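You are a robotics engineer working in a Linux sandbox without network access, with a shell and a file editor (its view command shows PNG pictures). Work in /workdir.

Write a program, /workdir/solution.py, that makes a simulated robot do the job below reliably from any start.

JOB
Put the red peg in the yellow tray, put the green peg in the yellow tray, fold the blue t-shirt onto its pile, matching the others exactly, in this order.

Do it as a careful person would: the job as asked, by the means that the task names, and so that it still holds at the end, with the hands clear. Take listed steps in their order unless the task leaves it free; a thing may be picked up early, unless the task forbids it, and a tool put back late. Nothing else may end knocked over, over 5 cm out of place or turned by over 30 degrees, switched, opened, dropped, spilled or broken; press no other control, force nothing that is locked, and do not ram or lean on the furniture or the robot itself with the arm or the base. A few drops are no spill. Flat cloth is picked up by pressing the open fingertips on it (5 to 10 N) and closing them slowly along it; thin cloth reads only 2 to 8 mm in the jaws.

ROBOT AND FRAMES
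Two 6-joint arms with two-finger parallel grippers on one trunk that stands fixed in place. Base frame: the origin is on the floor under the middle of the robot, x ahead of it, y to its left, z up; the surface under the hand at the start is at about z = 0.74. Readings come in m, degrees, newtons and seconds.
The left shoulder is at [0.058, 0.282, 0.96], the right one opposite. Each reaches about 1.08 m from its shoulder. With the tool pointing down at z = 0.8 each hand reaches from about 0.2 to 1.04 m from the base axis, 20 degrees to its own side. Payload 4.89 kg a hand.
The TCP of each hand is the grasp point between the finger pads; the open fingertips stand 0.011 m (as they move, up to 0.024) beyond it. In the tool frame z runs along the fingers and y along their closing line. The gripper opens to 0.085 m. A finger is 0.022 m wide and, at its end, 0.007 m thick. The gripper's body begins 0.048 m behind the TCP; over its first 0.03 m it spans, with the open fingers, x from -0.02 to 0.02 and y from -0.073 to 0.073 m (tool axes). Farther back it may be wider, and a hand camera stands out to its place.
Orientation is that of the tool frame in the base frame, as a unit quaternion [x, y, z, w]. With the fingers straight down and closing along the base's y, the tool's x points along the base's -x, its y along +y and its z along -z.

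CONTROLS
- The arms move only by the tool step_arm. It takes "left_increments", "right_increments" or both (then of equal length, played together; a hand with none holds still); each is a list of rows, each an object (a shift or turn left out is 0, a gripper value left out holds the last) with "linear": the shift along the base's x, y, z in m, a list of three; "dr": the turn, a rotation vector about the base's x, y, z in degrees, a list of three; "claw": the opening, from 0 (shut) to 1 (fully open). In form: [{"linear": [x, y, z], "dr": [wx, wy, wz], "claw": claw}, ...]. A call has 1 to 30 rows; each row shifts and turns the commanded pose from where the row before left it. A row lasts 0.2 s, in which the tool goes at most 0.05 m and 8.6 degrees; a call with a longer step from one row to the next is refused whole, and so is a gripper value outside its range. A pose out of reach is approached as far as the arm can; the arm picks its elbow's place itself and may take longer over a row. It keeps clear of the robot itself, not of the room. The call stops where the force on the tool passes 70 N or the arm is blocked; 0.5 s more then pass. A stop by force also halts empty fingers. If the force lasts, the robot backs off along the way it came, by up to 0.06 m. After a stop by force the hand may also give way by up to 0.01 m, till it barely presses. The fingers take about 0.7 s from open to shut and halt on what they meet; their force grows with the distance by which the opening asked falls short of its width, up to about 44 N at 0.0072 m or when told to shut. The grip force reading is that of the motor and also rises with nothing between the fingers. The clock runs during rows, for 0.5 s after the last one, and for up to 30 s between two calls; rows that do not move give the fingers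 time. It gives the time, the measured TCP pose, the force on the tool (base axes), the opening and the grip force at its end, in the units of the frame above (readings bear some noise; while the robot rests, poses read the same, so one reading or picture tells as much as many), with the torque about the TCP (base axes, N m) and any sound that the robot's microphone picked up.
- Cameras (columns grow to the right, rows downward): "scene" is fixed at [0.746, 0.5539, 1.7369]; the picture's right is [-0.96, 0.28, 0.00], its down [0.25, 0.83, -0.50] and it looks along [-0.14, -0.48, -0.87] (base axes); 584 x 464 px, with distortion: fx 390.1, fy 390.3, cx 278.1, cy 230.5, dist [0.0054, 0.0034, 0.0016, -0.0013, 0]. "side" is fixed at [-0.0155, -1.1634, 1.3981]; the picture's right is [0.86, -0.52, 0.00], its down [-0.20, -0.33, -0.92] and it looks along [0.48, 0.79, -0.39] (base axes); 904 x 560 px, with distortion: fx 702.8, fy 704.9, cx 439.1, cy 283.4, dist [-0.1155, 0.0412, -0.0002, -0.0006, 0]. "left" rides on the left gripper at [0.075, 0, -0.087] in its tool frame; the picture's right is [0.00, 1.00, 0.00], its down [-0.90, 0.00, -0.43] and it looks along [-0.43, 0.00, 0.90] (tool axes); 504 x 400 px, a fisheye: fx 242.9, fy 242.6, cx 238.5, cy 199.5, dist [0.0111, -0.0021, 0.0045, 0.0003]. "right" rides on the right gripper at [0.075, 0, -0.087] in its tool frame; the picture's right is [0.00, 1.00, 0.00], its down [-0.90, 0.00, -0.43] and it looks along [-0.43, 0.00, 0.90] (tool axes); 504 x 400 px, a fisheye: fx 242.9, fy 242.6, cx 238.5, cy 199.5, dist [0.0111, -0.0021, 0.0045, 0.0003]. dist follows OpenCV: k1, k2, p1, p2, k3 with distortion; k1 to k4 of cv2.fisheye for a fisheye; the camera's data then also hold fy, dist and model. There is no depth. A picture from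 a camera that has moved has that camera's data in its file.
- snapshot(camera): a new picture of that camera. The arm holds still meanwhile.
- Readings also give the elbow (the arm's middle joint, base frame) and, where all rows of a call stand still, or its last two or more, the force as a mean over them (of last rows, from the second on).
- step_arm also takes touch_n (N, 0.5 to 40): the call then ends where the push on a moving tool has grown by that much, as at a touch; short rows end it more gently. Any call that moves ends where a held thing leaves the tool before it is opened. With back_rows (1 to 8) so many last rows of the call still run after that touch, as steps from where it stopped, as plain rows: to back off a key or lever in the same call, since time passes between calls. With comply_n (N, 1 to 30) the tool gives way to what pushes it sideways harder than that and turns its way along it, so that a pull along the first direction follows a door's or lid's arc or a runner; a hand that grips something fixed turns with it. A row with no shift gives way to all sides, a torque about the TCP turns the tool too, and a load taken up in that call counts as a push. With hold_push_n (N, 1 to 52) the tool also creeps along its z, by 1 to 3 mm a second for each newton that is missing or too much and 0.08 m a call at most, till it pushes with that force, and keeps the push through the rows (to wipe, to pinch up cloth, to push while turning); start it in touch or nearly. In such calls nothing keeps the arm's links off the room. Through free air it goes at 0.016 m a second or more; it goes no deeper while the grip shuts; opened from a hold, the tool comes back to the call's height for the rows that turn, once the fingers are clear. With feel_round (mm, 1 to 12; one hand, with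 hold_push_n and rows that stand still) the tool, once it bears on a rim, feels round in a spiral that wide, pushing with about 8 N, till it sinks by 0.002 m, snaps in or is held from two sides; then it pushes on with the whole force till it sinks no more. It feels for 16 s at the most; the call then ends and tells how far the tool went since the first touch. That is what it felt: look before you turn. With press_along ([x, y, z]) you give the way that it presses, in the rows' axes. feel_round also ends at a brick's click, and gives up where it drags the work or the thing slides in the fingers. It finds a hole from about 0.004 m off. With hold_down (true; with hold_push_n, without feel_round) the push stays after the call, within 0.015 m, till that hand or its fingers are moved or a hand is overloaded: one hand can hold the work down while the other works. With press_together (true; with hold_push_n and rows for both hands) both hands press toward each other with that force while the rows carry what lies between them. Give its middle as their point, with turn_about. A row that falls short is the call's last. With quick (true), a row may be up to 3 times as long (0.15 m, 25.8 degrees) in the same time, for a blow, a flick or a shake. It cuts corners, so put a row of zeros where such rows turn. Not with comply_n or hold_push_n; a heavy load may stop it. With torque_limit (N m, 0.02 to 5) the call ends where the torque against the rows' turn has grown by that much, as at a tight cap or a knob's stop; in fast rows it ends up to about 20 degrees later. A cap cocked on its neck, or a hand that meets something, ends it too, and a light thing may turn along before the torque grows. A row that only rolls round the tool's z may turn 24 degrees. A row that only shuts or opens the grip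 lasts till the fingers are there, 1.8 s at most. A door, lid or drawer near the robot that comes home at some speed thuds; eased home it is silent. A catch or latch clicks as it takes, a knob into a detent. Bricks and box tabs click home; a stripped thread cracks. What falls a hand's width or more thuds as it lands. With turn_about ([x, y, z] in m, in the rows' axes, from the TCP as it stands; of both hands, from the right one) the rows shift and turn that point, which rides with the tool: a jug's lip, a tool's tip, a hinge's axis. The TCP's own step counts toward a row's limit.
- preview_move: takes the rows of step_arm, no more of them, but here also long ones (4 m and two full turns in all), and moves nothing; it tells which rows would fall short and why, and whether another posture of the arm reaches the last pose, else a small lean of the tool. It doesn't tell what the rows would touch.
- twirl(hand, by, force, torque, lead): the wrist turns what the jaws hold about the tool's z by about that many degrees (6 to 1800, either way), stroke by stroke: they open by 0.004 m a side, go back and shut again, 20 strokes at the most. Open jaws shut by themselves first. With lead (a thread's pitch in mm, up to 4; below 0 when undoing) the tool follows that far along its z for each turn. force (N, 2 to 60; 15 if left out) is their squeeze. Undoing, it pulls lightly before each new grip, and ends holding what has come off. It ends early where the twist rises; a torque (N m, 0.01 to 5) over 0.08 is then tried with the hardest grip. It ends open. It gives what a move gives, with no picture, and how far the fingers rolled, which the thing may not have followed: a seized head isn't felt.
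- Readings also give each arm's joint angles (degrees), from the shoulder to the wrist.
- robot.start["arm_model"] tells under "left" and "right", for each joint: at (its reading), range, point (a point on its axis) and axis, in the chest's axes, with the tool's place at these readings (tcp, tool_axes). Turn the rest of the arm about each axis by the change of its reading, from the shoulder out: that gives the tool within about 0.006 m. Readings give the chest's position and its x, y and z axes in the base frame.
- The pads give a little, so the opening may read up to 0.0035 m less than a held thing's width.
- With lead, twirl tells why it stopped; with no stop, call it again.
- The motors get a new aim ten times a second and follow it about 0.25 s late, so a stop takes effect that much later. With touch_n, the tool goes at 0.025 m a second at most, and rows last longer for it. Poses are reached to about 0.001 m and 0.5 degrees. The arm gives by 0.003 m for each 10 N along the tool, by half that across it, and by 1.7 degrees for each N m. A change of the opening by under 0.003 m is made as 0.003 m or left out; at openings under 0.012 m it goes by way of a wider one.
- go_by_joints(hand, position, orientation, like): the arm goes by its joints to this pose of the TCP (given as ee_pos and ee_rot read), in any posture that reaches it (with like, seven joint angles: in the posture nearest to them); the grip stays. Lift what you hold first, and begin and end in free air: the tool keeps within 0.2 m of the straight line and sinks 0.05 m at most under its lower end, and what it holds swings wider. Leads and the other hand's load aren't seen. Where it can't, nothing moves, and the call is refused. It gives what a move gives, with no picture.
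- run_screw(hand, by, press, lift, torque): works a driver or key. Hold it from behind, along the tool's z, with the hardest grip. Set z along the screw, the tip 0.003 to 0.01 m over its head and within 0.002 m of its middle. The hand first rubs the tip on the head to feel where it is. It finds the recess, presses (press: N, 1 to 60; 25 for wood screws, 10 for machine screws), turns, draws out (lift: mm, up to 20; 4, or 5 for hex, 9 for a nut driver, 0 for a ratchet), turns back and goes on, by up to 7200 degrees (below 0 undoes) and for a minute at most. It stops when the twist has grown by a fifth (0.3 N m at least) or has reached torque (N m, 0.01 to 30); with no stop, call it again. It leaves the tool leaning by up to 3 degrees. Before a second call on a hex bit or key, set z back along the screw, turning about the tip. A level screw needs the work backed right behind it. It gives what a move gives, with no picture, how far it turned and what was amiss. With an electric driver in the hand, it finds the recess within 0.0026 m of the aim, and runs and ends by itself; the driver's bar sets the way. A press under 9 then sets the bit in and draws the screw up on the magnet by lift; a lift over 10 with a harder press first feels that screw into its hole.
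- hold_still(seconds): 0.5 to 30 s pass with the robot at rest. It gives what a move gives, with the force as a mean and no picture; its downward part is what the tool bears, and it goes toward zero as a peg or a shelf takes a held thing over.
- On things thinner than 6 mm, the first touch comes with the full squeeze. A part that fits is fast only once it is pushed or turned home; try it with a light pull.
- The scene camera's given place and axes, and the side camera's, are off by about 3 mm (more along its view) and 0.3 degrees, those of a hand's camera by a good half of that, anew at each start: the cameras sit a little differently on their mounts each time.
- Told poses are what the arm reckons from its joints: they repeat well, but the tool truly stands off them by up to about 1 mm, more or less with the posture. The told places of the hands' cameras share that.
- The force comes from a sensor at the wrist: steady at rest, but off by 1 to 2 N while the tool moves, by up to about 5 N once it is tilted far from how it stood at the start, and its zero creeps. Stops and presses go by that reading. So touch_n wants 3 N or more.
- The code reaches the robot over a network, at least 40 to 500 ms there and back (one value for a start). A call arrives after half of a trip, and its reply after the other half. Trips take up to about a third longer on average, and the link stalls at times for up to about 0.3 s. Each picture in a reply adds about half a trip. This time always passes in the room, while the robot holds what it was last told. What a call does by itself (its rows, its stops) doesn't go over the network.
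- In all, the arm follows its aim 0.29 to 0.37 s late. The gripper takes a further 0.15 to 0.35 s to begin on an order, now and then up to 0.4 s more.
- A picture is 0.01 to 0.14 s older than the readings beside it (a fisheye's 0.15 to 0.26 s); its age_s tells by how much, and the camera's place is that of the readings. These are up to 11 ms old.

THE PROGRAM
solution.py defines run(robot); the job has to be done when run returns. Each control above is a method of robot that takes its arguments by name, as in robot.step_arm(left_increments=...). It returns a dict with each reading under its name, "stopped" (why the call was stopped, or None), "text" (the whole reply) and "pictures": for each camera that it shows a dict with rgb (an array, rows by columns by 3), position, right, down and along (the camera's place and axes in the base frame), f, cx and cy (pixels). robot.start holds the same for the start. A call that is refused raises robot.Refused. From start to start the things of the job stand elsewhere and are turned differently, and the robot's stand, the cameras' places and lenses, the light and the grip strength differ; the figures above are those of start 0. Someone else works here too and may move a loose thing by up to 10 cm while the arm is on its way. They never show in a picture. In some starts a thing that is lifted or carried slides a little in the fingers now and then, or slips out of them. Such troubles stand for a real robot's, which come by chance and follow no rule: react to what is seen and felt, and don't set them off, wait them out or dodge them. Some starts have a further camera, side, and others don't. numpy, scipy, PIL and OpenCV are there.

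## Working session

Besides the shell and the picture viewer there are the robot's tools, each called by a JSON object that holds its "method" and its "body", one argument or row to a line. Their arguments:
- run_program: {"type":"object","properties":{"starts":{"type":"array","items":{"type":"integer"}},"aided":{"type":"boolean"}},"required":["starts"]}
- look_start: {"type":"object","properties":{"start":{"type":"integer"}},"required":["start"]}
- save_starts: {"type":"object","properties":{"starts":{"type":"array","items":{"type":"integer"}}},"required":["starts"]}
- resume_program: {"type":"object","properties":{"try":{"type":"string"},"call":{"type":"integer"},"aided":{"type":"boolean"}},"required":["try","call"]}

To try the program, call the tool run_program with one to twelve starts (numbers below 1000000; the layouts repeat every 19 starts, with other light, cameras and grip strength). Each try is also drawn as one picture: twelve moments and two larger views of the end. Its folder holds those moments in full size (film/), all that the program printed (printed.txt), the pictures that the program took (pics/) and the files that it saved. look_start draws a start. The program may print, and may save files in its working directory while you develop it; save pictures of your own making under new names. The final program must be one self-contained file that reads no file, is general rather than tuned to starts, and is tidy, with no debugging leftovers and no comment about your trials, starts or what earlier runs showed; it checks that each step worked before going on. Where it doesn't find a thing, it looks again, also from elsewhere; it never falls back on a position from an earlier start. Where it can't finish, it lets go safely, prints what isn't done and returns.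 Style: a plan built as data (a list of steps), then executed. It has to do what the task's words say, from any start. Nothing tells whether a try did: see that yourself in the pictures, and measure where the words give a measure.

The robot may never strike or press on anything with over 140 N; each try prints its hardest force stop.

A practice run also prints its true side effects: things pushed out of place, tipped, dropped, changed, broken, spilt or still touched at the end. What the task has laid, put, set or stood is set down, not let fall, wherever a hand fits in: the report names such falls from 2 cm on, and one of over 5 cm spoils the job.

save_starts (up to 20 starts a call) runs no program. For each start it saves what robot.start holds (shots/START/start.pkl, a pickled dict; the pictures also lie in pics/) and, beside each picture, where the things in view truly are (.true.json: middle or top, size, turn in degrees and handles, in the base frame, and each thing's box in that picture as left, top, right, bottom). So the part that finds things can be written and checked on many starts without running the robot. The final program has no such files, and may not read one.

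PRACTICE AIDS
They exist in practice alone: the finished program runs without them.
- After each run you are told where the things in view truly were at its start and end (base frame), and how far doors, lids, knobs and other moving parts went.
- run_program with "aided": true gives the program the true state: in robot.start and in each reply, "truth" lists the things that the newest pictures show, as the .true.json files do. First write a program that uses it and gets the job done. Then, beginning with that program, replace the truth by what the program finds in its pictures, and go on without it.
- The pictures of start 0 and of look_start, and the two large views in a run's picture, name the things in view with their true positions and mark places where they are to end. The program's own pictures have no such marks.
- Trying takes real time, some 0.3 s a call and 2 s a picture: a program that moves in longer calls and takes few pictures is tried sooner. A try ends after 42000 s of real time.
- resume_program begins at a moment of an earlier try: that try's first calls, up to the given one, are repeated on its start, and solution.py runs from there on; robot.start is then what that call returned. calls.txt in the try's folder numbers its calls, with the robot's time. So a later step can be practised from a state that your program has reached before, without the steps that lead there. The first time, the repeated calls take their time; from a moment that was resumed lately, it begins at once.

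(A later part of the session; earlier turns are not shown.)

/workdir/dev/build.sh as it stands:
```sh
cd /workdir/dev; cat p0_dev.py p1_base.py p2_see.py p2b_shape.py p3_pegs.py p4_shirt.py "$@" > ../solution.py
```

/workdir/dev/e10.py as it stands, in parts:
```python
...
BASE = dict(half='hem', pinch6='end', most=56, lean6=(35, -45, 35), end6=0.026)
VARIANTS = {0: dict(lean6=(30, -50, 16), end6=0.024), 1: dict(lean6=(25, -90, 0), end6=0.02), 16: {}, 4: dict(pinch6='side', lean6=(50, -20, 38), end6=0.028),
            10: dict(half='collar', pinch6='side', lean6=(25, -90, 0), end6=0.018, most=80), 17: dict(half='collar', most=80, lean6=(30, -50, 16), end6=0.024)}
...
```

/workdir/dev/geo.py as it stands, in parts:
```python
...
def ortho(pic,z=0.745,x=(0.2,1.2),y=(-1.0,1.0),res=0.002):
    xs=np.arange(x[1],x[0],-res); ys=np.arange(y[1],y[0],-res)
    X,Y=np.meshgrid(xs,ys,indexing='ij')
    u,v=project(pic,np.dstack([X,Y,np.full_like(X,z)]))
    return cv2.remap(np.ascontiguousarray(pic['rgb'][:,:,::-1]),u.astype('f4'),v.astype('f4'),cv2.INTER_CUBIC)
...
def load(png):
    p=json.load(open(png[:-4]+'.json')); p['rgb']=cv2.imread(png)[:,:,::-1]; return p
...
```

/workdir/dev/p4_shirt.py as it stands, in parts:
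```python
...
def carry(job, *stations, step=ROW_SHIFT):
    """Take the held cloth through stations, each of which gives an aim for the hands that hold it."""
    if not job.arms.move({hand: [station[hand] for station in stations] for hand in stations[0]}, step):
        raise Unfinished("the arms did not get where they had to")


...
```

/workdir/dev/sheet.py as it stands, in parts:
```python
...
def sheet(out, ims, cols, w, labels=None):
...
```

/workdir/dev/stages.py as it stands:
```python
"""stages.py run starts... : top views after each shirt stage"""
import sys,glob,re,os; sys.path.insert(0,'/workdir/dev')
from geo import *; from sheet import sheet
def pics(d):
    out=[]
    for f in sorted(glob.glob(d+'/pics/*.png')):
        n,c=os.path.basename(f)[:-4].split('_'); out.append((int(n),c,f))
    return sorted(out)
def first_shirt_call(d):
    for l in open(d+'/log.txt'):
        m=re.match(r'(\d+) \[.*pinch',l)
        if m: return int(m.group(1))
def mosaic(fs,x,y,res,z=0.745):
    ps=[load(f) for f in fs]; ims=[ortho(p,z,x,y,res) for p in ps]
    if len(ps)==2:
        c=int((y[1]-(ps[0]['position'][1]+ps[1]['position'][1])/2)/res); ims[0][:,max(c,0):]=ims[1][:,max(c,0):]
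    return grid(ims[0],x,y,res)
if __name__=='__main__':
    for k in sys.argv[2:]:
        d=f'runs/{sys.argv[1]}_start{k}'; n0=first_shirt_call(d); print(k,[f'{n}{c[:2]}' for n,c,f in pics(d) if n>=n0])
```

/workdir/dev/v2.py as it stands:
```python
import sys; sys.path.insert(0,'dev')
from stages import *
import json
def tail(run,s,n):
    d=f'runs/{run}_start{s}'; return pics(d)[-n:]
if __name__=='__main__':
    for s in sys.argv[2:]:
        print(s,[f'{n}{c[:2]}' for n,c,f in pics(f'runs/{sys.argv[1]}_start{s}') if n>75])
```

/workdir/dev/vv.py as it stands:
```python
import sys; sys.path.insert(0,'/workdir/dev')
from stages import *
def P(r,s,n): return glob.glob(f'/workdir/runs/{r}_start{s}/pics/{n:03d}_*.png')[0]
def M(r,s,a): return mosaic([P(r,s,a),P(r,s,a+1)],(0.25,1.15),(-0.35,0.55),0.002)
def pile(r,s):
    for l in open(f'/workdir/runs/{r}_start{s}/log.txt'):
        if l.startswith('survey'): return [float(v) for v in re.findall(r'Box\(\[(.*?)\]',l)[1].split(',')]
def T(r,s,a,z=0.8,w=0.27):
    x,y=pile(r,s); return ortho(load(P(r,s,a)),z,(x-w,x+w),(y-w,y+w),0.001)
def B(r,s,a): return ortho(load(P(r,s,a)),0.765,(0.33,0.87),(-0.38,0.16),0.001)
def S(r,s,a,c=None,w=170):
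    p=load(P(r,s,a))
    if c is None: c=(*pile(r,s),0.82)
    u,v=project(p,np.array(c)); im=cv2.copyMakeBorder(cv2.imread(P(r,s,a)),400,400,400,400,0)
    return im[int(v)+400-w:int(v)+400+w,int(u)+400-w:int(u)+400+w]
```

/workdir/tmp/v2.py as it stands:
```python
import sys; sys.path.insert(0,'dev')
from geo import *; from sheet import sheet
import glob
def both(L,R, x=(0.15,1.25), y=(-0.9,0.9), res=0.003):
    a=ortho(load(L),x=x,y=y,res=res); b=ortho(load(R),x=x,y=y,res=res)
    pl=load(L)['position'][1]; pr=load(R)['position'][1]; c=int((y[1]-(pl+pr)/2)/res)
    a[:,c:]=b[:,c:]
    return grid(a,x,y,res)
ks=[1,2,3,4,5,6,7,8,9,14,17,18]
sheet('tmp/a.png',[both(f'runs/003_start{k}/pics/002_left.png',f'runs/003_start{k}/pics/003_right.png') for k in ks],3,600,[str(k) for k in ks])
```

```bash
cd /workdir && sed -i 's/lean6=(30, -50, 16)/lean6=(34, -62, 16)/g; s/lean6=(50, -20, 38)/lean6=(50, -38, 35)/' dev/e10.py && python3 - <<'EOF'
s=open('dev/p4_shirt.py').read()
s=s.replace("for hand in stations[0]}, step):\n        raise","for hand in stations[0]}, step) and job.arms.reading[\"stopped\"]:\n        raise")
open('dev/p4_shirt.py','w').write(s)
EOF
sh dev/build.sh e10.py; rm -f tmp/log.txt; python3 dev/dry.py 0 4 17 | grep -v '(5, 6)\|(3, 6)'
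```

```text
start 0
  t 106.6
start 4
  t 127.2
start 17
  t 106.0
```

{"method": "run_program", "body": {
  "starts": [0,1,16,4,10,17],
  "aided": true
}}

```text
start 0: the program ran to its end; ended at 251 s after 139 calls; force stops 0; side effects: none; picture: runs/015_start0/film.png
truly, at the start (base frame, m): red peg middle [0.707, 0.401, 0.748], turned 88.0 degrees; peg tray top [0.78, -0.44, 0.744], turned -90.0 degrees; green peg middle [0.77, 0.426, 0.748], turned 123.0 degrees; blue t-shirt middle [0.582, 0.017, 0.749], its own corners (two of the hem, then the upper outer ends) [[0.611, -0.001, 0.767], [0.553, 0.109, 0.75], [0.649, -0.08, 0.771], [0.55, 0.338, 0.741]], the middle of its top edge [0.744, 0.006, 0.742], 43% lying open; folded blue t-shirt middle [0.514, -0.444, 0.769], turned -88.0 degrees; folded blue t-shirt middle [0.532, -0.449, 0.749], turned -91.0 degrees
truly, at the end (base frame, m): red peg middle [0.78, -0.466, 0.752], turned -2.0 degrees; peg tray top [0.78, -0.44, 0.744], turned -90.0 degrees; green peg middle [0.781, -0.419, 0.752], turned -178.0 degrees; blue t-shirt middle [0.585, 0.223, 0.752], its own corners (two of the hem, then the upper outer ends) [[0.643, 0.246, 0.781], [0.508, 0.244, 0.783], [0.639, 0.306, 0.751], [0.607, 0.302, 0.767]], the middle of its top edge [0.576, 0.42, 0.742], 31% lying open; folded blue t-shirt middle [0.514, -0.444, 0.769], turned -88.0 degrees; folded blue t-shirt middle [0.532, -0.449, 0.749], turned -91.0 degrees

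start 1: the program ran to its end; ended at 253 s after 129 calls; force stops 0; side effects: none; picture: runs/015_start1/film.png
truly, at the start (base frame, m): red peg middle [0.635, 0.483, 0.748], turned 136.0 degrees; peg tray top [0.73, -0.39, 0.744], turned -90.0 degrees; green peg middle [0.414, 0.593, 0.748], turned 102.0 degrees; blue t-shirt middle [0.478, 0.073, 0.749], its own corners (two of the hem, then the upper outer ends) [[0.502, 0.048, 0.767], [0.474, 0.169, 0.75], [0.518, -0.038, 0.771], [0.531, 0.392, 0.741]], the middle of its top edge [0.633, 0.021, 0.742], 44% lying open; yellow tray middle [0.73, -0.39, 0.755], turned -90.0 degrees; folded blue t-shirt middle [0.471, -0.409, 0.769], turned -87.0 degrees; folded blue t-shirt middle [0.488, -0.413, 0.749], turned -89.0 degrees
truly, at the end (base frame, m): red peg middle [0.729, -0.415, 0.752], turned -179.0 degrees; peg tray top [0.73, -0.39, 0.744], turned -90.0 degrees; green peg middle [0.73, -0.366, 0.752], turned -180.0 degrees; blue t-shirt middle [0.583, 0.22, 0.753], its own corners (two of the hem, then the upper outer ends) [[0.656, 0.234, 0.795], [0.486, 0.225, 0.769], [0.63, 0.297, 0.757], [0.576, 0.284, 0.766]], the middle of its top edge [0.567, 0.418, 0.742], 31% lying open; folded blue t-shirt middle [0.471, -0.409, 0.769], turned -87.0 degrees; folded blue t-shirt middle [0.488, -0.413, 0.749], turned -89.0 degrees; yellow tray middle [0.73, -0.39, 0.755], turned -90.0 degrees

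start 16: the program ran to its end; ended at 258 s after 140 calls; force stops 0; side effects: none; picture: runs/015_start16/film.png
truly, at the start (base frame, m): red peg middle [0.656, 0.27, 0.748], turned 175.0 degrees; peg tray top [0.88, -0.54, 0.744], turned -90.0 degrees; green peg middle [0.849, 0.316, 0.748], turned 49.0 degrees; blue t-shirt middle [0.621, -0.107, 0.749], its own corners (two of the hem, then the upper outer ends) [[0.647, -0.13, 0.767], [0.607, -0.012, 0.75], [0.671, -0.214, 0.771], [0.643, 0.215, 0.741]], the middle of its top edge [0.779, -0.145, 0.742], 44% lying open; folded blue t-shirt middle [0.616, -0.575, 0.769], turned -87.0 degrees; folded blue t-shirt middle [0.632, -0.578, 0.749], turned -89.0 degrees; yellow tray middle [0.88, -0.54, 0.755], turned -90.0 degrees
truly, at the end (base frame, m): red peg middle [0.875, -0.558, 0.752], turned 166.0 degrees; peg tray top [0.88, -0.54, 0.744], turned -90.0 degrees; green peg middle [0.879, -0.521, 0.752], turned -2.0 degrees; blue t-shirt middle [0.581, 0.223, 0.753], its own corners (two of the hem, then the upper outer ends) [[0.675, 0.219, 0.783], [0.509, 0.233, 0.781], [0.647, 0.315, 0.747], [0.591, 0.289, 0.762]], the middle of its top edge [0.576, 0.415, 0.742], 30% lying open; folded blue t-shirt middle [0.621, -0.563, 0.769], turned -85.0 degrees; folded blue t-shirt middle [0.634, -0.552, 0.749], turned -86.0 degrees; yellow tray middle [0.88, -0.54, 0.755], turned -90.0 degrees

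start 4: the program ran to its end; ended at 295 s after 158 calls; force stops 0; side effects: none; picture: runs/015_start4/film.png
truly, at the start (base frame, m): red peg middle [0.721, 0.437, 0.748], turned 94.0 degrees; peg tray top [0.88, -0.49, 0.744], turned -90.0 degrees; green peg middle [0.907, 0.302, 0.748], turned -121.0 degrees; blue t-shirt middle [0.64, -0.028, 0.749], its own corners (two of the hem, then the upper outer ends) [[0.663, -0.054, 0.767], [0.637, 0.068, 0.75], [0.677, -0.141, 0.771], [0.698, 0.289, 0.741]], the middle of its top edge [0.793, -0.084, 0.742], 44% lying open; folded blue t-shirt middle [0.611, -0.525, 0.769], turned -91.0 degrees; folded blue t-shirt middle [0.628, -0.534, 0.749], turned -94.0 degrees
truly, at the end (base frame, m): red peg middle [0.878, -0.516, 0.752], turned -179.0 degrees; peg tray top [0.88, -0.49, 0.744], turned -90.0 degrees; green peg middle [0.991, 0.299, 0.748], turned -123.0 degrees; blue t-shirt middle [0.569, -0.527, 0.788], its own corners (two of the hem, then the upper outer ends) [[0.632, -0.375, 0.743], [0.639, -0.719, 0.742], [0.695, -0.599, 0.785], [0.678, -0.479, 0.783]], the middle of its top edge [0.766, -0.502, 0.781], 35% lying open; folded blue t-shirt middle [0.608, -0.523, 0.769], turned -90.0 degrees; folded blue t-shirt middle [0.624, -0.526, 0.749], turned -91.0 degrees
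pegs: the green peg would not go into the tray

start 10: the program ran to its end; ended at 235 s after 116 calls; force stops 0; side effects: none; picture: runs/015_start10/film.png
truly, at the start (base frame, m): red peg middle [0.671, 0.507, 0.748], turned 14.0 degrees; peg tray top [0.83, -0.44, 0.744], turned -90.0 degrees; green peg middle [0.694, 0.271, 0.748], turned -95.0 degrees; blue t-shirt middle [0.551, -0.007, 0.749], its own corners (two of the hem, then the upper outer ends) [[0.577, -0.03, 0.767], [0.537, 0.088, 0.75], [0.601, -0.115, 0.771], [0.573, 0.315, 0.741]], the middle of its top edge [0.709, -0.045, 0.742], 44% lying open; folded blue t-shirt middle [0.57, -0.424, 0.769], turned -88.0 degrees; folded blue t-shirt middle [0.588, -0.43, 0.749], turned -91.0 degrees
truly, at the end (base frame, m): red peg middle [0.833, -0.464, 0.752], turned 0.0 degrees; peg tray top [0.83, -0.44, 0.744], turned -90.0 degrees; green peg middle [0.823, -0.417, 0.752], turned 180.0 degrees; blue t-shirt middle [0.605, -0.417, 0.786], its own corners (two of the hem, then the upper outer ends) [[0.726, -0.232, 0.751], [0.691, -0.484, 0.78], [0.729, -0.541, 0.782], [0.58, -0.236, 0.741]], the middle of its top edge [0.763, -0.417, 0.796], 35% lying open; folded blue t-shirt middle [0.57, -0.424, 0.769], turned -88.0 degrees; folded blue t-shirt middle [0.588, -0.43, 0.749], turned -91.0 degrees; yellow tray middle [0.83, -0.44, 0.755], turned -90.0 degrees

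start 17: the program ran to its end; ended at 296 s after 124 calls; force stops 1, the hardest at 70 N; side effects: peg tray was pushed out of place; picture: runs/015_start17/film.png
truly, at the start (base frame, m): red peg middle [0.526, 0.402, 0.748], turned 40.0 degrees; peg tray top [0.78, -0.44, 0.744], turned -90.0 degrees; green peg middle [0.637, 0.355, 0.748], turned -42.0 degrees; blue t-shirt middle [0.476, 0.002, 0.749], its own corners (two of the hem, then the upper outer ends) [[0.501, -0.022, 0.767], [0.465, 0.098, 0.75], [0.522, -0.106, 0.771], [0.507, 0.323, 0.741]], the middle of its top edge [0.633, -0.04, 0.742], 44% lying open; folded blue t-shirt middle [0.52, -0.443, 0.769], turned -88.0 degrees; folded blue t-shirt middle [0.537, -0.448, 0.749], turned -90.0 degrees
truly, at the end (base frame, m): red peg middle [0.807, -0.568, 0.752], turned 20.0 degrees; peg tray top [0.803, -0.549, 0.744], turned -70.0 degrees; green peg middle [0.792, -0.526, 0.752], turned 18.0 degrees; blue t-shirt middle [0.583, -0.078, 0.754], its own corners (two of the hem, then the upper outer ends) [[0.663, -0.235, 0.762], [0.514, -0.241, 0.76], [0.608, -0.118, 0.761], [0.638, -0.122, 0.747]], the middle of its top edge [0.566, -0.089, 0.769], 28% lying open; folded blue t-shirt middle [0.518, -0.449, 0.769], turned -88.0 degrees; folded blue t-shirt middle [0.536, -0.454, 0.749], turned -91.0 degrees
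```

```bash
cd /workdir; for s in 0 1 16 4 10 17; do echo "== $s"; grep -v '^     T ' runs/015_start$s/log.txt | sed -n '/STAGE fold_in_half/,$p' | grep -v 'snap\|overview' | sed 's/stop=None//; s/wall=[0-9]*//; s/ rows=[0-9]*//' | cut -c1-260 | grep -v 'look_at_pile\|release\|push_pile'; done; python3 dev/v2.py 015 0 1 16 4 10 17 | cut -c1-20,180-
```

```text
== 0
STAGE fold_in_half
   strip [0.568 0.412] 89.1 0.95 [89.2, 90.0] [0.    0.011] widths [[-0.147, 0.152], [-0.143, 0.141], [-0.136, 0.14], [-0.14, 0.137], [-0.138, 0.141]]
      left -0.654 -0.01 -0.138
      right -0.654 0.0 0.141
   pinch {'left': ([0.697, -0.215], -90, 6), 'right': ([0.45, -0.213], -90, 4)}
114 [pinch<fold_in_half] t=213.8   | l [0.7, -0.213, 0.804] Fz 0.1 w 0.04 ff 0.0 | r [0.449, -0.214, 0.805] Fz 0.5 w 0.0408 ff 0.2
115 [pinch<fold_in_half] t=216.6   | l [0.7, -0.214, 0.769] Fz 7.9 w 0.0036 ff 44.0 | r [0.45, -0.214, 0.768] Fz 6.1 w 0.0036 ff 43.5
116 [carry<fold_over<fold_in_half] t=221.6   | l [0.707, 0.266, 0.788] Fz 1.7 w 0.0036 ff 43.8 | r [0.45, 0.27, 0.789] Fz 1.1 w 0.0036 ff 43.8
STAGE bring_pile_near
   push 0.0
STAGE lay_on_pile
   bundle [0.577 0.06 ] 90.0 pile Box([0.5096, -0.4473], 0.6, [0.3545, 0.278]) upper 0.368 lengths [[-0.001, 0.348], [-0.001, 0.361], [-0.003, 0.351], [-0.001, 0.363], [0.004, 0.341]] widths [[-0.149, 0.147], [-0.144, 0.147], [-0.144, 0.142]]
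   pinch {'left': ([0.702, 0.078], -180, 12), 'right': ([0.452, 0.078], -180, 12)}
123 [pinch<lay_on_pile] t=233.1   | l [0.689, 0.104, 0.91] Fz 0.3 w 0.0452 ff 0.0 | r [0.479, 0.008, 0.935] Fz 1.1 w 0.0448 ff 0.0
   SHORT 0.148 he tool's z of: [40.0, -310.0]
right joints allow a turn about the tool's z of: [0.0, -350.0]
chest position: [-0.0001, -0.0001, 0.9601]
chest axes: [[1.0, 0.0, 0.0], [0.0, 1.0, 0.0], [0.0, 0.0, 1.0]]
124 [pinch<lay_on_pile] t=234.1   | l [0.693, 0.096, 0.877] Fz 0.6 w 0.0452 ff 0.0 | r [0.477, 0.014, 0.915] Fz 1.3 w 0.0448 ff 0.1
   SHORT 0.164 l's z of: [40.0, -310.0]
right joints allow a turn about the tool's z of: [0.0, -350.0]
chest position: [0.0001, -0.0001, 0.9601]
chest axes: [[1.0, 0.0, -0.0002], [0.0, 1.0, 0.0], [0.0002, 0.0, 1.0]]
126 [carry<lay_on_pile] t=235.3   | l [0.695, 0.097, 0.889] Fz 0.4 w 0.0452 ff 0.2 | r [0.477, 0.014, 0.914] Fz 0.9 w 0.0448 ff 0.1
   SHORT 0.302 he tool's z of: [30.0, -310.0]
right joints allow a turn about the tool's z of: [0.0, -350.0]
chest position: [-0.0001, -0.0001, 0.9601]
chest axes: [[1.0, 0.0, 0.0], [0.0, 1.0, 0.0], [0.0, 0.0, 1.0]]
128 [carry<lay_on_pile] t=236.4   | l [0.696, 0.074, 0.908] Fz 0.0 w 0.0452 ff 0.1 | r [0.482, -0.008, 0.923] Fz 0.7 w 0.0448 ff 0.1
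   SHORT 0.651 : [30.0, -310.0]
right joints allow a turn about the tool's z of: [0.0, -350.0]
chest position: [-0.0002, -0.0002, 0.9601]
chest axes: [[1.0, 0.0, 0.0001], [0.0, 1.0, 0.0001], [-0.0001, -0.0001, 1.0]]
131 [carry<lay_on_pile] t=243.6   | l [0.427, -0.314, 0.868] Fz 0.5 w 0.0452 ff 0.0 | r [0.429, -0.573, 0.873] Fz 1.0 w 0.0448 ff 0.1
132 [carry<lay_on_pile] t=245.0   | l [0.363, -0.314, 0.821] Fz 0.1 w 0.0452 ff 0.1 | r [0.366, -0.574, 0.826] Fz 0.5 w 0.0448 ff 0.0
   on pile Box([0.5096, -0.4473], 0.6, [0.3545, 0.278]) [-0.17  -0.132] [0.169 0.137] neck [ 0.158 -0.004]
STAGE put_pile_back
== 1
STAGE fold_in_half
   strip [0.562 0.409] 90.0 0.93 [92.2, 92.6] [0.    0.003] widths [[-0.14, 0.142], [-0.14, 0.139], [-0.139, 0.138], [-0.145, 0.137], [-0.136, 0.151]]
      left -0.648 -0.009 -0.138
      right -0.644 0.001 0.152
   pinch {'left': ([0.713, -0.205], -88, 6), 'right': ([0.455, -0.212], -88, 4)}
104 [pinch<fold_in_half] t=212.1   | l [0.715, -0.202, 0.806] Fz -0.6 w 0.04 ff 0.0 | r [0.454, -0.21, 0.805] Fz -0.3 w 0.0404 ff 0.0
105 [pinch<fold_in_half] t=214.8   | l [0.715, -0.202, 0.769] Fz 5.6 w 0.0036 ff 44.4 | r [0.456, -0.21, 0.768] Fz 6.3 w 0.0036 ff 44.8
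106 [carry<fold_over<fold_in_half] t=220.0   | l [0.697, 0.26, 0.788] Fz 1.3 w 0.0036 ff 44.7 | r [0.446, 0.257, 0.788] Fz 0.4 w 0.0036 ff 45.0
STAGE bring_pile_near
   push 0.0
STAGE lay_on_pile
   bundle [0.578 0.06 ] 90.5 pile Box([0.4681, -0.4088], 2.3, [0.3543, 0.2777]) upper 0.368 lengths [[0.003, 0.35], [0.0, 0.362], [-0.003, 0.351], [0.002, 0.357], [0.006, 0.34]] widths [[-0.146, 0.146], [-0.149, 0.155], [-0.132, 0.144]]
   pinch {'left': ([0.701, 0.079], -180, 12), 'right': ([0.454, 0.077], -180, 12)}
113 [pinch<lay_on_pile] t=233.2   | l [0.688, 0.106, 0.911] Fz -0.6 w 0.0452 ff 0.1 | r [0.482, 0.011, 0.93] Fz 0.1 w 0.0448 ff 0.0
   SHORT 0.143 about the tool's z of: [40.0, -310.0]
right joints allow a turn about the tool's z of: [0.0, -350.0]
chest position: [0.0, -0.0, 0.9598]
chest axes: [[1.0, 0.0, 0.0], [0.0, 1.0, 0.0], [0.0, 0.0, 1.0]]
114 [pinch<lay_on_pile] t=234.3   | l [0.692, 0.098, 0.878] Fz -0.5 w 0.0452 ff 0.3 | r [0.478, 0.021, 0.902] Fz -1.0 w 0.0448 ff 0.0
   SHORT 0.148 tool's z of: [40.0, -310.0]
right joints allow a turn about the tool's z of: [0.0, -350.0]
chest position: [0.0001, -0.0, 0.9598]
chest axes: [[1.0, 0.0, -0.0001], [0.0, 1.0, 0.0], [0.0001, 0.0, 1.0]]
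116 [carry<lay_on_pile] t=235.7   | l [0.694, 0.099, 0.889] Fz -0.9 w 0.0452 ff 0.1 | r [0.478, 0.02, 0.902] Fz -0.6 w 0.0448 ff 0.1
   SHORT 0.302 about the tool's z of: [30.0, -310.0]
right joints allow a turn about the tool's z of: [0.0, -350.0]
chest position: [0.0, -0.0, 0.9598]
chest axes: [[1.0, 0.0, 0.0], [0.0, 1.0, 0.0], [0.0, 0.0, 1.0]]
118 [carry<lay_on_pile] t=237.2   | l [0.693, 0.078, 0.907] Fz -1.4 w 0.0452 ff 0.0 | r [0.481, 0.008, 0.907] Fz -0.8 w 0.0448 ff 0.1
   SHORT 0.618 ool's z of: [30.0, -310.0]
right joints allow a turn about the tool's z of: [0.0, -350.0]
chest position: [-0.0001, -0.0, 0.9598]
chest axes: [[1.0, 0.0, 0.0001], [0.0, 1.0, 0.0], [-0.0001, 0.0, 1.0]]
121 [carry<lay_on_pile] t=244.7   | l [0.362, -0.28, 0.845] Fz -0.1 w 0.0452 ff 0.1 | r [0.374, -0.536, 0.847] Fz -0.3 w 0.0448 ff 0.0
122 [carry<lay_on_pile] t=246.0   | l [0.323, -0.281, 0.82] Fz -0.3 w 0.0452 ff 0.0 | r [0.334, -0.538, 0.822] Fz -0.6 w 0.0448 ff 0.1
   on pile Box([0.4681, -0.4088], 2.3, [0.3543, 0.2777]) [-0.169 -0.134] [0.167 0.134] neck [ 0.158 -0.006]
STAGE put_pile_back
== 16
STAGE fold_in_half
   strip [0.57  0.407] 87.7 0.96 [90.0, 90.0] [0.    0.008] widths [[-0.144, 0.15], [-0.139, 0.14], [-0.134, 0.132], [-0.142, 0.137], [-0.139, 0.145]]
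      left -0.653 -0.012 -0.139
      right -0.643 0.001 0.145
   pinch {'left': ([0.702, -0.218], -90, 6), 'right': ([0.45, -0.208], -90, 4)}
105 [pinch<fold_in_half] t=197.8   | l [0.703, -0.215, 0.805] Fz 0.7 w 0.0403 ff 0.1 | r [0.449, -0.208, 0.805] Fz -0.5 w 0.0403 ff 0.1
106 [pinch<fold_in_half] t=200.4   | l [0.702, -0.214, 0.769] Fz 7.7 w 0.0047 ff 43.2 | r [0.45, -0.208, 0.768] Fz 8.3 w 0.0039 ff 42.2
107 [carry<fold_over<fold_in_half] t=205.5   | l [0.704, 0.258, 0.789] Fz 2.7 w 0.0047 ff 42.7 | r [0.454, 0.257, 0.788] Fz 3.1 w 0.0039 ff 42.4
STAGE bring_pile_near
   push 0.16
STAGE lay_on_pile
   bundle [0.576 0.067] 94.0 pile Box([0.6148, -0.4338], 5.2, [0.3515, 0.2899]) upper 0.359 lengths [[0.003, 0.343], [0.0, 0.355], [-0.003, 0.342], [0.0, 0.342], [0.004, 0.326]] widths [[-0.142, 0.142], [-0.15, 0.139], [-0.16, 0.122]]
   pinch {'left': ([0.695, 0.094], -176, 12), 'right': ([0.455, 0.077], -176, 12)}
117 [pinch<lay_on_pile] t=228.1   | l [0.68, 0.123, 0.915] Fz -0.2 w 0.0452 ff 0.0 | r [0.48, 0.016, 0.922] Fz -0.3 w 0.0447 ff 0.0
   SHORT 0.133 about the tool's z of: [40.0, -300.0]
right joints allow a turn about the tool's z of: [0.0, -350.0]
chest position: [0.0002, 0.0, 0.96]
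chest axes: [[1.0, 0.0, 0.0], [0.0, 1.0, 0.0], [0.0, 0.0, 1.0]]
118 [pinch<lay_on_pile] t=229.0   | l [0.684, 0.115, 0.88] Fz 0.0 w 0.0452 ff 0.0 | r [0.476, 0.024, 0.895] Fz -0.2 w 0.0447 ff 0.1
   SHORT 0.141 about the tool's z of: [40.0, -300.0]
right joints allow a turn about the tool's z of: [0.0, -350.0]
chest position: [0.0002, 0.0, 0.96]
chest axes: [[1.0, 0.0, 0.0], [0.0, 1.0, 0.0], [0.0, 0.0, 1.0]]
120 [carry<lay_on_pile] t=230.1   | l [0.687, 0.115, 0.893] Fz 0.2 w 0.0452 ff 0.0 | r [0.476, 0.023, 0.895] Fz -0.2 w 0.0447 ff 0.0
   SHORT 0.299 he tool's z of: [30.0, -310.0]
right joints allow a turn about the tool's z of: [0.0, -350.0]
chest position: [0.0002, 0.0, 0.96]
chest axes: [[1.0, 0.0, 0.0], [0.0, 1.0, -0.0001], [0.0, 0.0001, 1.0]]
122 [carry<lay_on_pile] t=231.4   | l [0.703, 0.069, 0.93] Fz 0.5 w 0.0452 ff 0.1 | r [0.495, -0.018, 0.914] Fz -0.3 w 0.0447 ff 0.1
   SHORT 0.656 z of: [30.0, -310.0]
right joints allow a turn about the tool's z of: [0.0, -350.0]
chest position: [0.0002, 0.0001, 0.96]
chest axes: [[1.0, -0.0001, 0.0], [0.0001, 1.0, -0.0001], [0.0, 0.0001, 1.0]]
125 [carry<lay_on_pile] t=238.4   | l [0.522, -0.312, 0.868] Fz 0.2 w 0.0452 ff 0.0 | r [0.541, -0.561, 0.867] Fz -2.0 w 0.0447 ff 0.0
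126 [carry<lay_on_pile] t=239.8   | l [0.461, -0.317, 0.824] Fz 0.7 w 0.0452 ff 0.0 | r [0.479, -0.567, 0.823] Fz -2.2 w 0.0447 ff 0.0
   on pile Box([0.6148, -0.4338], 5.2, [0.3515, 0.2899]) [-0.168 -0.14 ] [0.169 0.141] neck [0.16  0.005]
STAGE put_pile_back
   on pile Box([0.6148, -0.5773], 5.2, [0.3515, 0.2899]) [-0.166 -0.12 ] [0.171 0.146] neck [0.162 0.007]
== 4
STAGE fold_in_half
   strip [0.567 0.411] 91.2 0.93 [89.4, 90.0] [-0.     0.009] widths [[-0.142, 0.147], [-0.138, 0.138], [-0.136, 0.135], [-0.137, 0.137], [-0.133, 0.139]]
      left -0.644 -0.005 -0.135
      right -0.653 -0.003 0.139
   pinch {'left': ([0.692, -0.205], -90, 4), 'right': ([0.45, -0.213], -90, 4)}
124 [pinch<fold_in_half] t=229.9   | l [0.692, -0.205, 0.807] Fz 0.8 w 0.0396 ff 0.0 | r [0.449, -0.212, 0.805] Fz -0.3 w 0.0404 ff 0.0
125 [pinch<fold_in_half] t=233.9   | l [0.691, -0.204, 0.769] Fz 5.7 w 0.0048 ff 38.1 | r [0.451, -0.212, 0.768] Fz 7.1 w 0.0036 ff 37.7
126 [carry<fold_over<fold_in_half] t=238.9   | l [0.698, 0.261, 0.79] Fz 1.7 w 0.0048 ff 38.4 | r [0.45, 0.263, 0.79] Fz 0.9 w 0.0036 ff 37.9
STAGE bring_pile_near
   push 0.12
STAGE lay_on_pile
   bundle [0.571 0.059] 91.7 pile Box([0.605, -0.42], 0.0, [0.35, 0.29]) upper 0.369 lengths [[0.006, 0.346], [0.002, 0.368], [-0.003, 0.351], [0.0, 0.366], [0.006, 0.347]] widths [[-0.143, 0.144], [-0.144, 0.14], [-0.147, 0.132]]
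   pinch {'left': ([0.696, 0.087], -88, 12), 'right': ([0.445, 0.08], -88, 12)}
136 [pinch<lay_on_pile] t=259.5   | l [0.699, 0.087, 0.808] Fz -0.4 w 0.0452 ff 0.1 | r [0.439, 0.079, 0.809] Fz 0.7 w 0.0452 ff 0.0
137 [pinch<lay_on_pile] t=263.6   | l [0.699, 0.087, 0.771] Fz 7.7 w 0.006 ff 23.1 | r [0.442, 0.08, 0.772] Fz 7.2 w 0.0048 ff 37.2
139 [carry<lay_on_pile] t=266.5   | l [0.693, 0.113, 1.209] Fz -0.8 w 0.0052 ff 37.5 | r [0.444, 0.105, 1.211] Fz -0.3 w 0.0044 ff 34.6
141 [carry<lay_on_pile] t=271.2   | l [0.797, -0.283, 1.162] Fz 0.4 w 0.0048 ff 37.4 | r [0.813, -0.544, 1.171] Fz 0.6 w 0.0044 ff 34.1
144 [carry<lay_on_pile] t=275.7   | l [0.435, -0.285, 0.826] Fz 1.7 w 0.0048 ff 38.1 | r [0.447, -0.547, 0.834] Fz 0.9 w 0.0044 ff 34.2
   SHORT 0.014 of: [220.0, -120.0]
right joints allow a turn about the tool's z of: [220.0, -120.0]
chest position: [-0.0, -0.0002, 0.96]
chest axes: [[1.0, -0.0001, -0.0001], [0.0001, 1.0, 0.0], [0.0001, 0.0, 1.0]]
   SHORT 0.063 ol's z of: [220.0, -120.0]
right joints allow a turn about the tool's z of: [220.0, -120.0]
chest position: [-0.0, -0.0002, 0.96]
chest axes: [[1.0, 0.0, 0.0], [0.0, 1.0, 0.0001], [0.0, -0.0001, 1.0]]
   on pile Box([0.605, -0.42], 0.0, [0.35, 0.29]) [-0.203 -0.196] [0.186 0.177] neck [ 0.148 -0.013]
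STAGE put_pile_back
   on pile Box([0.605, -0.5267], 0.0, [0.35, 0.29]) [-0.2   -0.174] [0.18  0.171] neck [0.161 0.001]
== 10
STAGE fold_in_half
   strip [0.567 0.414] 91.8 0.94 [75.1, 90.0] [-0.017  0.105] widths [[-0.13, 0.211], [-0.257, 0.216], [-0.163, 0.192], [-0.163, 0.175], [-0.163, 0.16]]
      left -0.621 -0.03 -0.18
      right -0.672 -0.018 0.226
   pinch {'left': ([0.828, 0.339], -97, 4), 'right': ([0.459, 0.399], -97, 4)}
92 [pinch<fold_in_half] t=188.1   | l [0.83, 0.34, 0.804] Fz 0.5 w 0.0396 ff 0.1 | r [0.46, 0.401, 0.806] Fz 0.6 w 0.04 ff 0.1
93 [pinch<fold_in_half] t=194.9   | l [0.831, 0.34, 0.766] Fz 3.5 w 0.0036 ff 28.3 | r [0.461, 0.401, 0.769] Fz 4.8 w 0.0041 ff 9.0
94 [carry<fold_over<fold_in_half] t=200.1   | l [0.752, -0.094, 0.788] Fz 0.3 w 0.0032 ff 28.7 | r [0.457, -0.144, 0.79] Fz 0.5 w 0.0041 ff 8.8
STAGE bring_pile_near
   push 0.0
STAGE lay_on_pile
   bundle [0.615 0.108] -93.5 pile Box([0.5647, -0.4281], 2.0, [0.3512, 0.2783]) upper 0.293 lengths [[0.003, 0.317], [-0.001, 0.328], [-0.005, 0.34], [0.004, 0.347], [0.015, 0.354]] widths [[-0.17, 0.178], [-0.166, 0.196], [-0.168, 0.163]]
   pinch {'left': ([0.773, 0.074], -94, 12), 'right': ([0.453, 0.094], -94, 12)}
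101 [pinch<lay_on_pile] t=210.0   | l [0.776, 0.078, 0.853] Fz 1.0 w 0.0452 ff 0.0 | r [0.451, 0.095, 0.848] Fz 0.5 w 0.0452 ff 0.1
   SHORT 0.049 z of: [90.0, -250.0]
right joints allow a turn about the tool's z of: [30.0, -310.0]
chest position: [0.0, 0.0002, 0.9602]
chest axes: [[1.0, -0.0001, 0.0001], [0.0001, 1.0, 0.0], [-0.0001, 0.0, 1.0]]
102 [pinch<lay_on_pile] t=216.9   | l [0.778, 0.074, 0.767] Fz 7.8 w 0.006 ff 29.3 | r [0.449, 0.094, 0.766] Fz 7.4 w 0.0056 ff 5.3
104 [carry<lay_on_pile] t=219.8   | l [0.771, 0.05, 1.131] Fz -1.0 w 0.0056 ff 28.9 | r [0.452, 0.068, 1.131] Fz -1.8 w 0.0024 ff 29.2
106 [carry<lay_on_pile] t=224.7   | l [0.723, -0.254, 1.088] Fz -0.3 w 0.0052 ff 28.8 | r [0.742, -0.583, 1.09] Fz -0.7 w 0.0024 ff 29.5
109 [carry<lay_on_pile] t=228.6   | l [0.441, -0.263, 0.817] Fz 1.0 w 0.0052 ff 28.7 | r [0.453, -0.593, 0.82] Fz 0.0 w 0.0024 ff 29.1
   on pile Box([0.5647, -0.4281], 2.0, [0.3512, 0.2783]) [-0.168 -0.172] [0.213 0.195] neck [ 0.173 -0.067]
STAGE put_pile_back
== 17
STAGE fold_in_half
   strip [0.568 0.413] 89.9 0.93 [88.9, 90.0] [-0.     0.012] widths [[-0.148, 0.151], [-0.141, 0.142], [-0.141, 0.136], [-0.14, 0.139], [-0.136, 0.14]]
      left -0.65 -0.011 -0.148
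      right -0.658 -0.001 0.151
   pinch {'left': ([0.712, 0.373], -91, 4), 'right': ([0.445, 0.385], -91, 4)}
92 [pinch<fold_in_half] t=224.3   | l [0.714, 0.374, 0.806] Fz 0.8 w 0.0402 ff 0.1 | r [0.445, 0.386, 0.807] Fz 0.7 w 0.0406 ff 0.2
93 [pinch<fold_in_half] t=231.6   | l [0.714, 0.374, 0.767] Fz 6.9 w 0.0043 ff 44.7 | r [0.446, 0.386, 0.767] Fz 2.9 w 0.0039 ff 16.7
94 [carry<fold_over<fold_in_half] t=237.5   | l [0.698, -0.146, 0.789] Fz 3.7 w 0.0043 ff 44.9 | r [0.452, -0.159, 0.79] Fz 0.9 w 0.0039 ff 16.1
STAGE bring_pile_near
   push 0.0
STAGE lay_on_pile
   bundle [ 0.5   -0.312] -87.0 pile Box([0.5787, -0.0813], -90.0, [0.3275, 0.3025]) upper 0.372 lengths [[-0.002, 0.28], [-0.002, 0.28], [0.0, 0.276], [-0.002, 0.273], [-0.002, 0.275]] widths [[-0.17, 0.167], [-0.173, 0.174], [-0.171, 0.163]]
   pinch {'left': ([0.648, -0.323], -177, 12), 'right': ([0.353, -0.338], -177, 12)}
101 [pinch<lay_on_pile] t=252.6   | l [0.649, -0.315, 0.846] Fz 0.0 w 0.0452 ff 0.0 | r [0.356, -0.335, 0.852] Fz 0.0 w 0.0452 ff 0.1
   SHORT 0.048  of: [40.0, -310.0]
right joints allow a turn about the tool's z of: [0.0, -350.0]
chest position: [-0.0001, -0.0, 0.9599]
chest axes: [[1.0, -0.0001, 0.0], [0.0001, 1.0, 0.0001], [0.0, -0.0001, 1.0]]
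102 [pinch<lay_on_pile] t=254.2  stop=stopped in row 4 (right hand): the force on the tool passed its limit at 70 N (the readings are from after the stop); the commanded pose is now the measured one | l [0.648, -0.318, 0.797] Fz -0.5 w 0.0456 ff 0.2 | r [0.354
   SHORT 0.035 
104 [carry<lay_on_pile] t=258.2   | l [0.642, -0.341, 1.19] Fz -1.1 w 0.0452 ff 0.1 | r [0.355, -0.37, 1.194] Fz 0.2 w 0.0452 ff 0.1
106 [carry<lay_on_pile] t=260.8   | l [0.688, -0.282, 1.182] Fz -0.1 w 0.0452 ff 0.1 | r [0.399, -0.304, 1.185] Fz -0.4 w 0.0452 ff 0.0
   SHORT 0.047 a turn about the tool's z of: [0.0, -350.0]
chest position: [-0.0001, 0.0002, 0.9599]
chest axes: [[1.0, 0.0001, 0.0], [-0.0001, 1.0, -0.0001], [0.0, 0.0001, 1.0]]
stops so far: 1, the hardest at 70 N
109 [carry<lay_on_pile] t=263.7   | l [0.699, -0.278, 1.163] Fz -0.4 w 0.0452 ff 0.1 | r [0.403, -0.301, 1.176] Fz 0.1 w 0.0452 ff 0.0
   SHORT 0.504  joints allow a turn about the tool's z of: [0.0, -350.0]
chest position: [-0.0001, 0.0001, 0.9599]
chest axes: [[1.0, 0.0, 0.0], [0.0, 1.0, 0.0], [0.0, 0.0, 1.0]]
stops so far: 1, the hardest at 70 N
   on pile Box([0.5787, -0.0813], -90.0, [0.3275, 0.3025]) [-0.152 -0.141] [0.142 0.148] neck [ 0.158 -0.008]
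STAGE put_pile_back
   SHORT 0.158 oints allow a turn about the tool's z of: [150.0, -190.0]
chest position: [-0.0001, 0.0001, 0.9599]
chest axes: [[1.0, 0.0, 0.0], [0.0, 1.0, 0.0], [0.0, 0.0, 1.0]]
stops so far: 1, the hardest at 70 N
   on pile Box([0.5787, -0.4456], -90.0, [0.3275, 0.3025]) [-0.138 -0.23 ] [0.13  0.109] neck [ 0.216 -0.124]
0 ['82ri', '90le', '45si', '148le', '149ri', '150si', '154si', '156si', '158sc', '159si', '162sc', '163si', '166ri', '167sc', '168si']
1 ['78le', '79ri', 'le', '138ri', '139si', '142si', '144si', '146sc', '147si', '150sc', '151si', '154ri', '155sc', '156si']
16 ['78le', '79ri', 2le', '143ri', '144si', '147si', '149si', '151sc', '152si', '155sc', '156si', '159ri', '160sc', '161si', '166ri', '167sc', '168si']
4 ['77le', '80le', ' '127si', '132si', '137le', '138ri', '139si', '144si', '147le', '148ri', '149si', '154si', '161le', '162ri', '163si', '167si', '169si', '171sc', '172si', '174sc', '175si', '178ri', '179sc', '180si', '185ri', '186sc', '187si']
10 ['78ri', '79si', 35sc', '136si', '138sc', '139si', '142ri', '143sc', '144si']
17 ['81ri', '82si', 138sc', '139si', '141sc', '142si', '145ri', '146sc', '147si', '154ri', '155sc', '156si']
```

```bash
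cd /workdir
cat > dev/v1.py <<'EOF'
from vv import *
r='015'; s=4; x,y=pile(r,s); y+=.11
ims=[M(r,s,147), M(r,s,161), S(r,s,167,(.57,.15,.8),130), S(r,s,169,(.57,.15,1.0),170), S(r,s,172,(x+.2,y,.98),200), S(r,s,171,(x+.2,y,.98),150), S(r,s,175,(x,y,.82),170),S(r,s,174,(x,y,.82),110), ortho(load(P(r,s,178)),.79,(x-.27,x+.27),(y-.27,y+.27),.001), S(r,s,180,(x,y,.8),150), S(r,s,179,(x,y,.8),100), T(r,s,185,.79)]
sheet('/tmp/a.png',ims,4,420)
EOF
rm -f /tmp/a.png; cd dev && python3 v1.py
```

```text
(no output)
```

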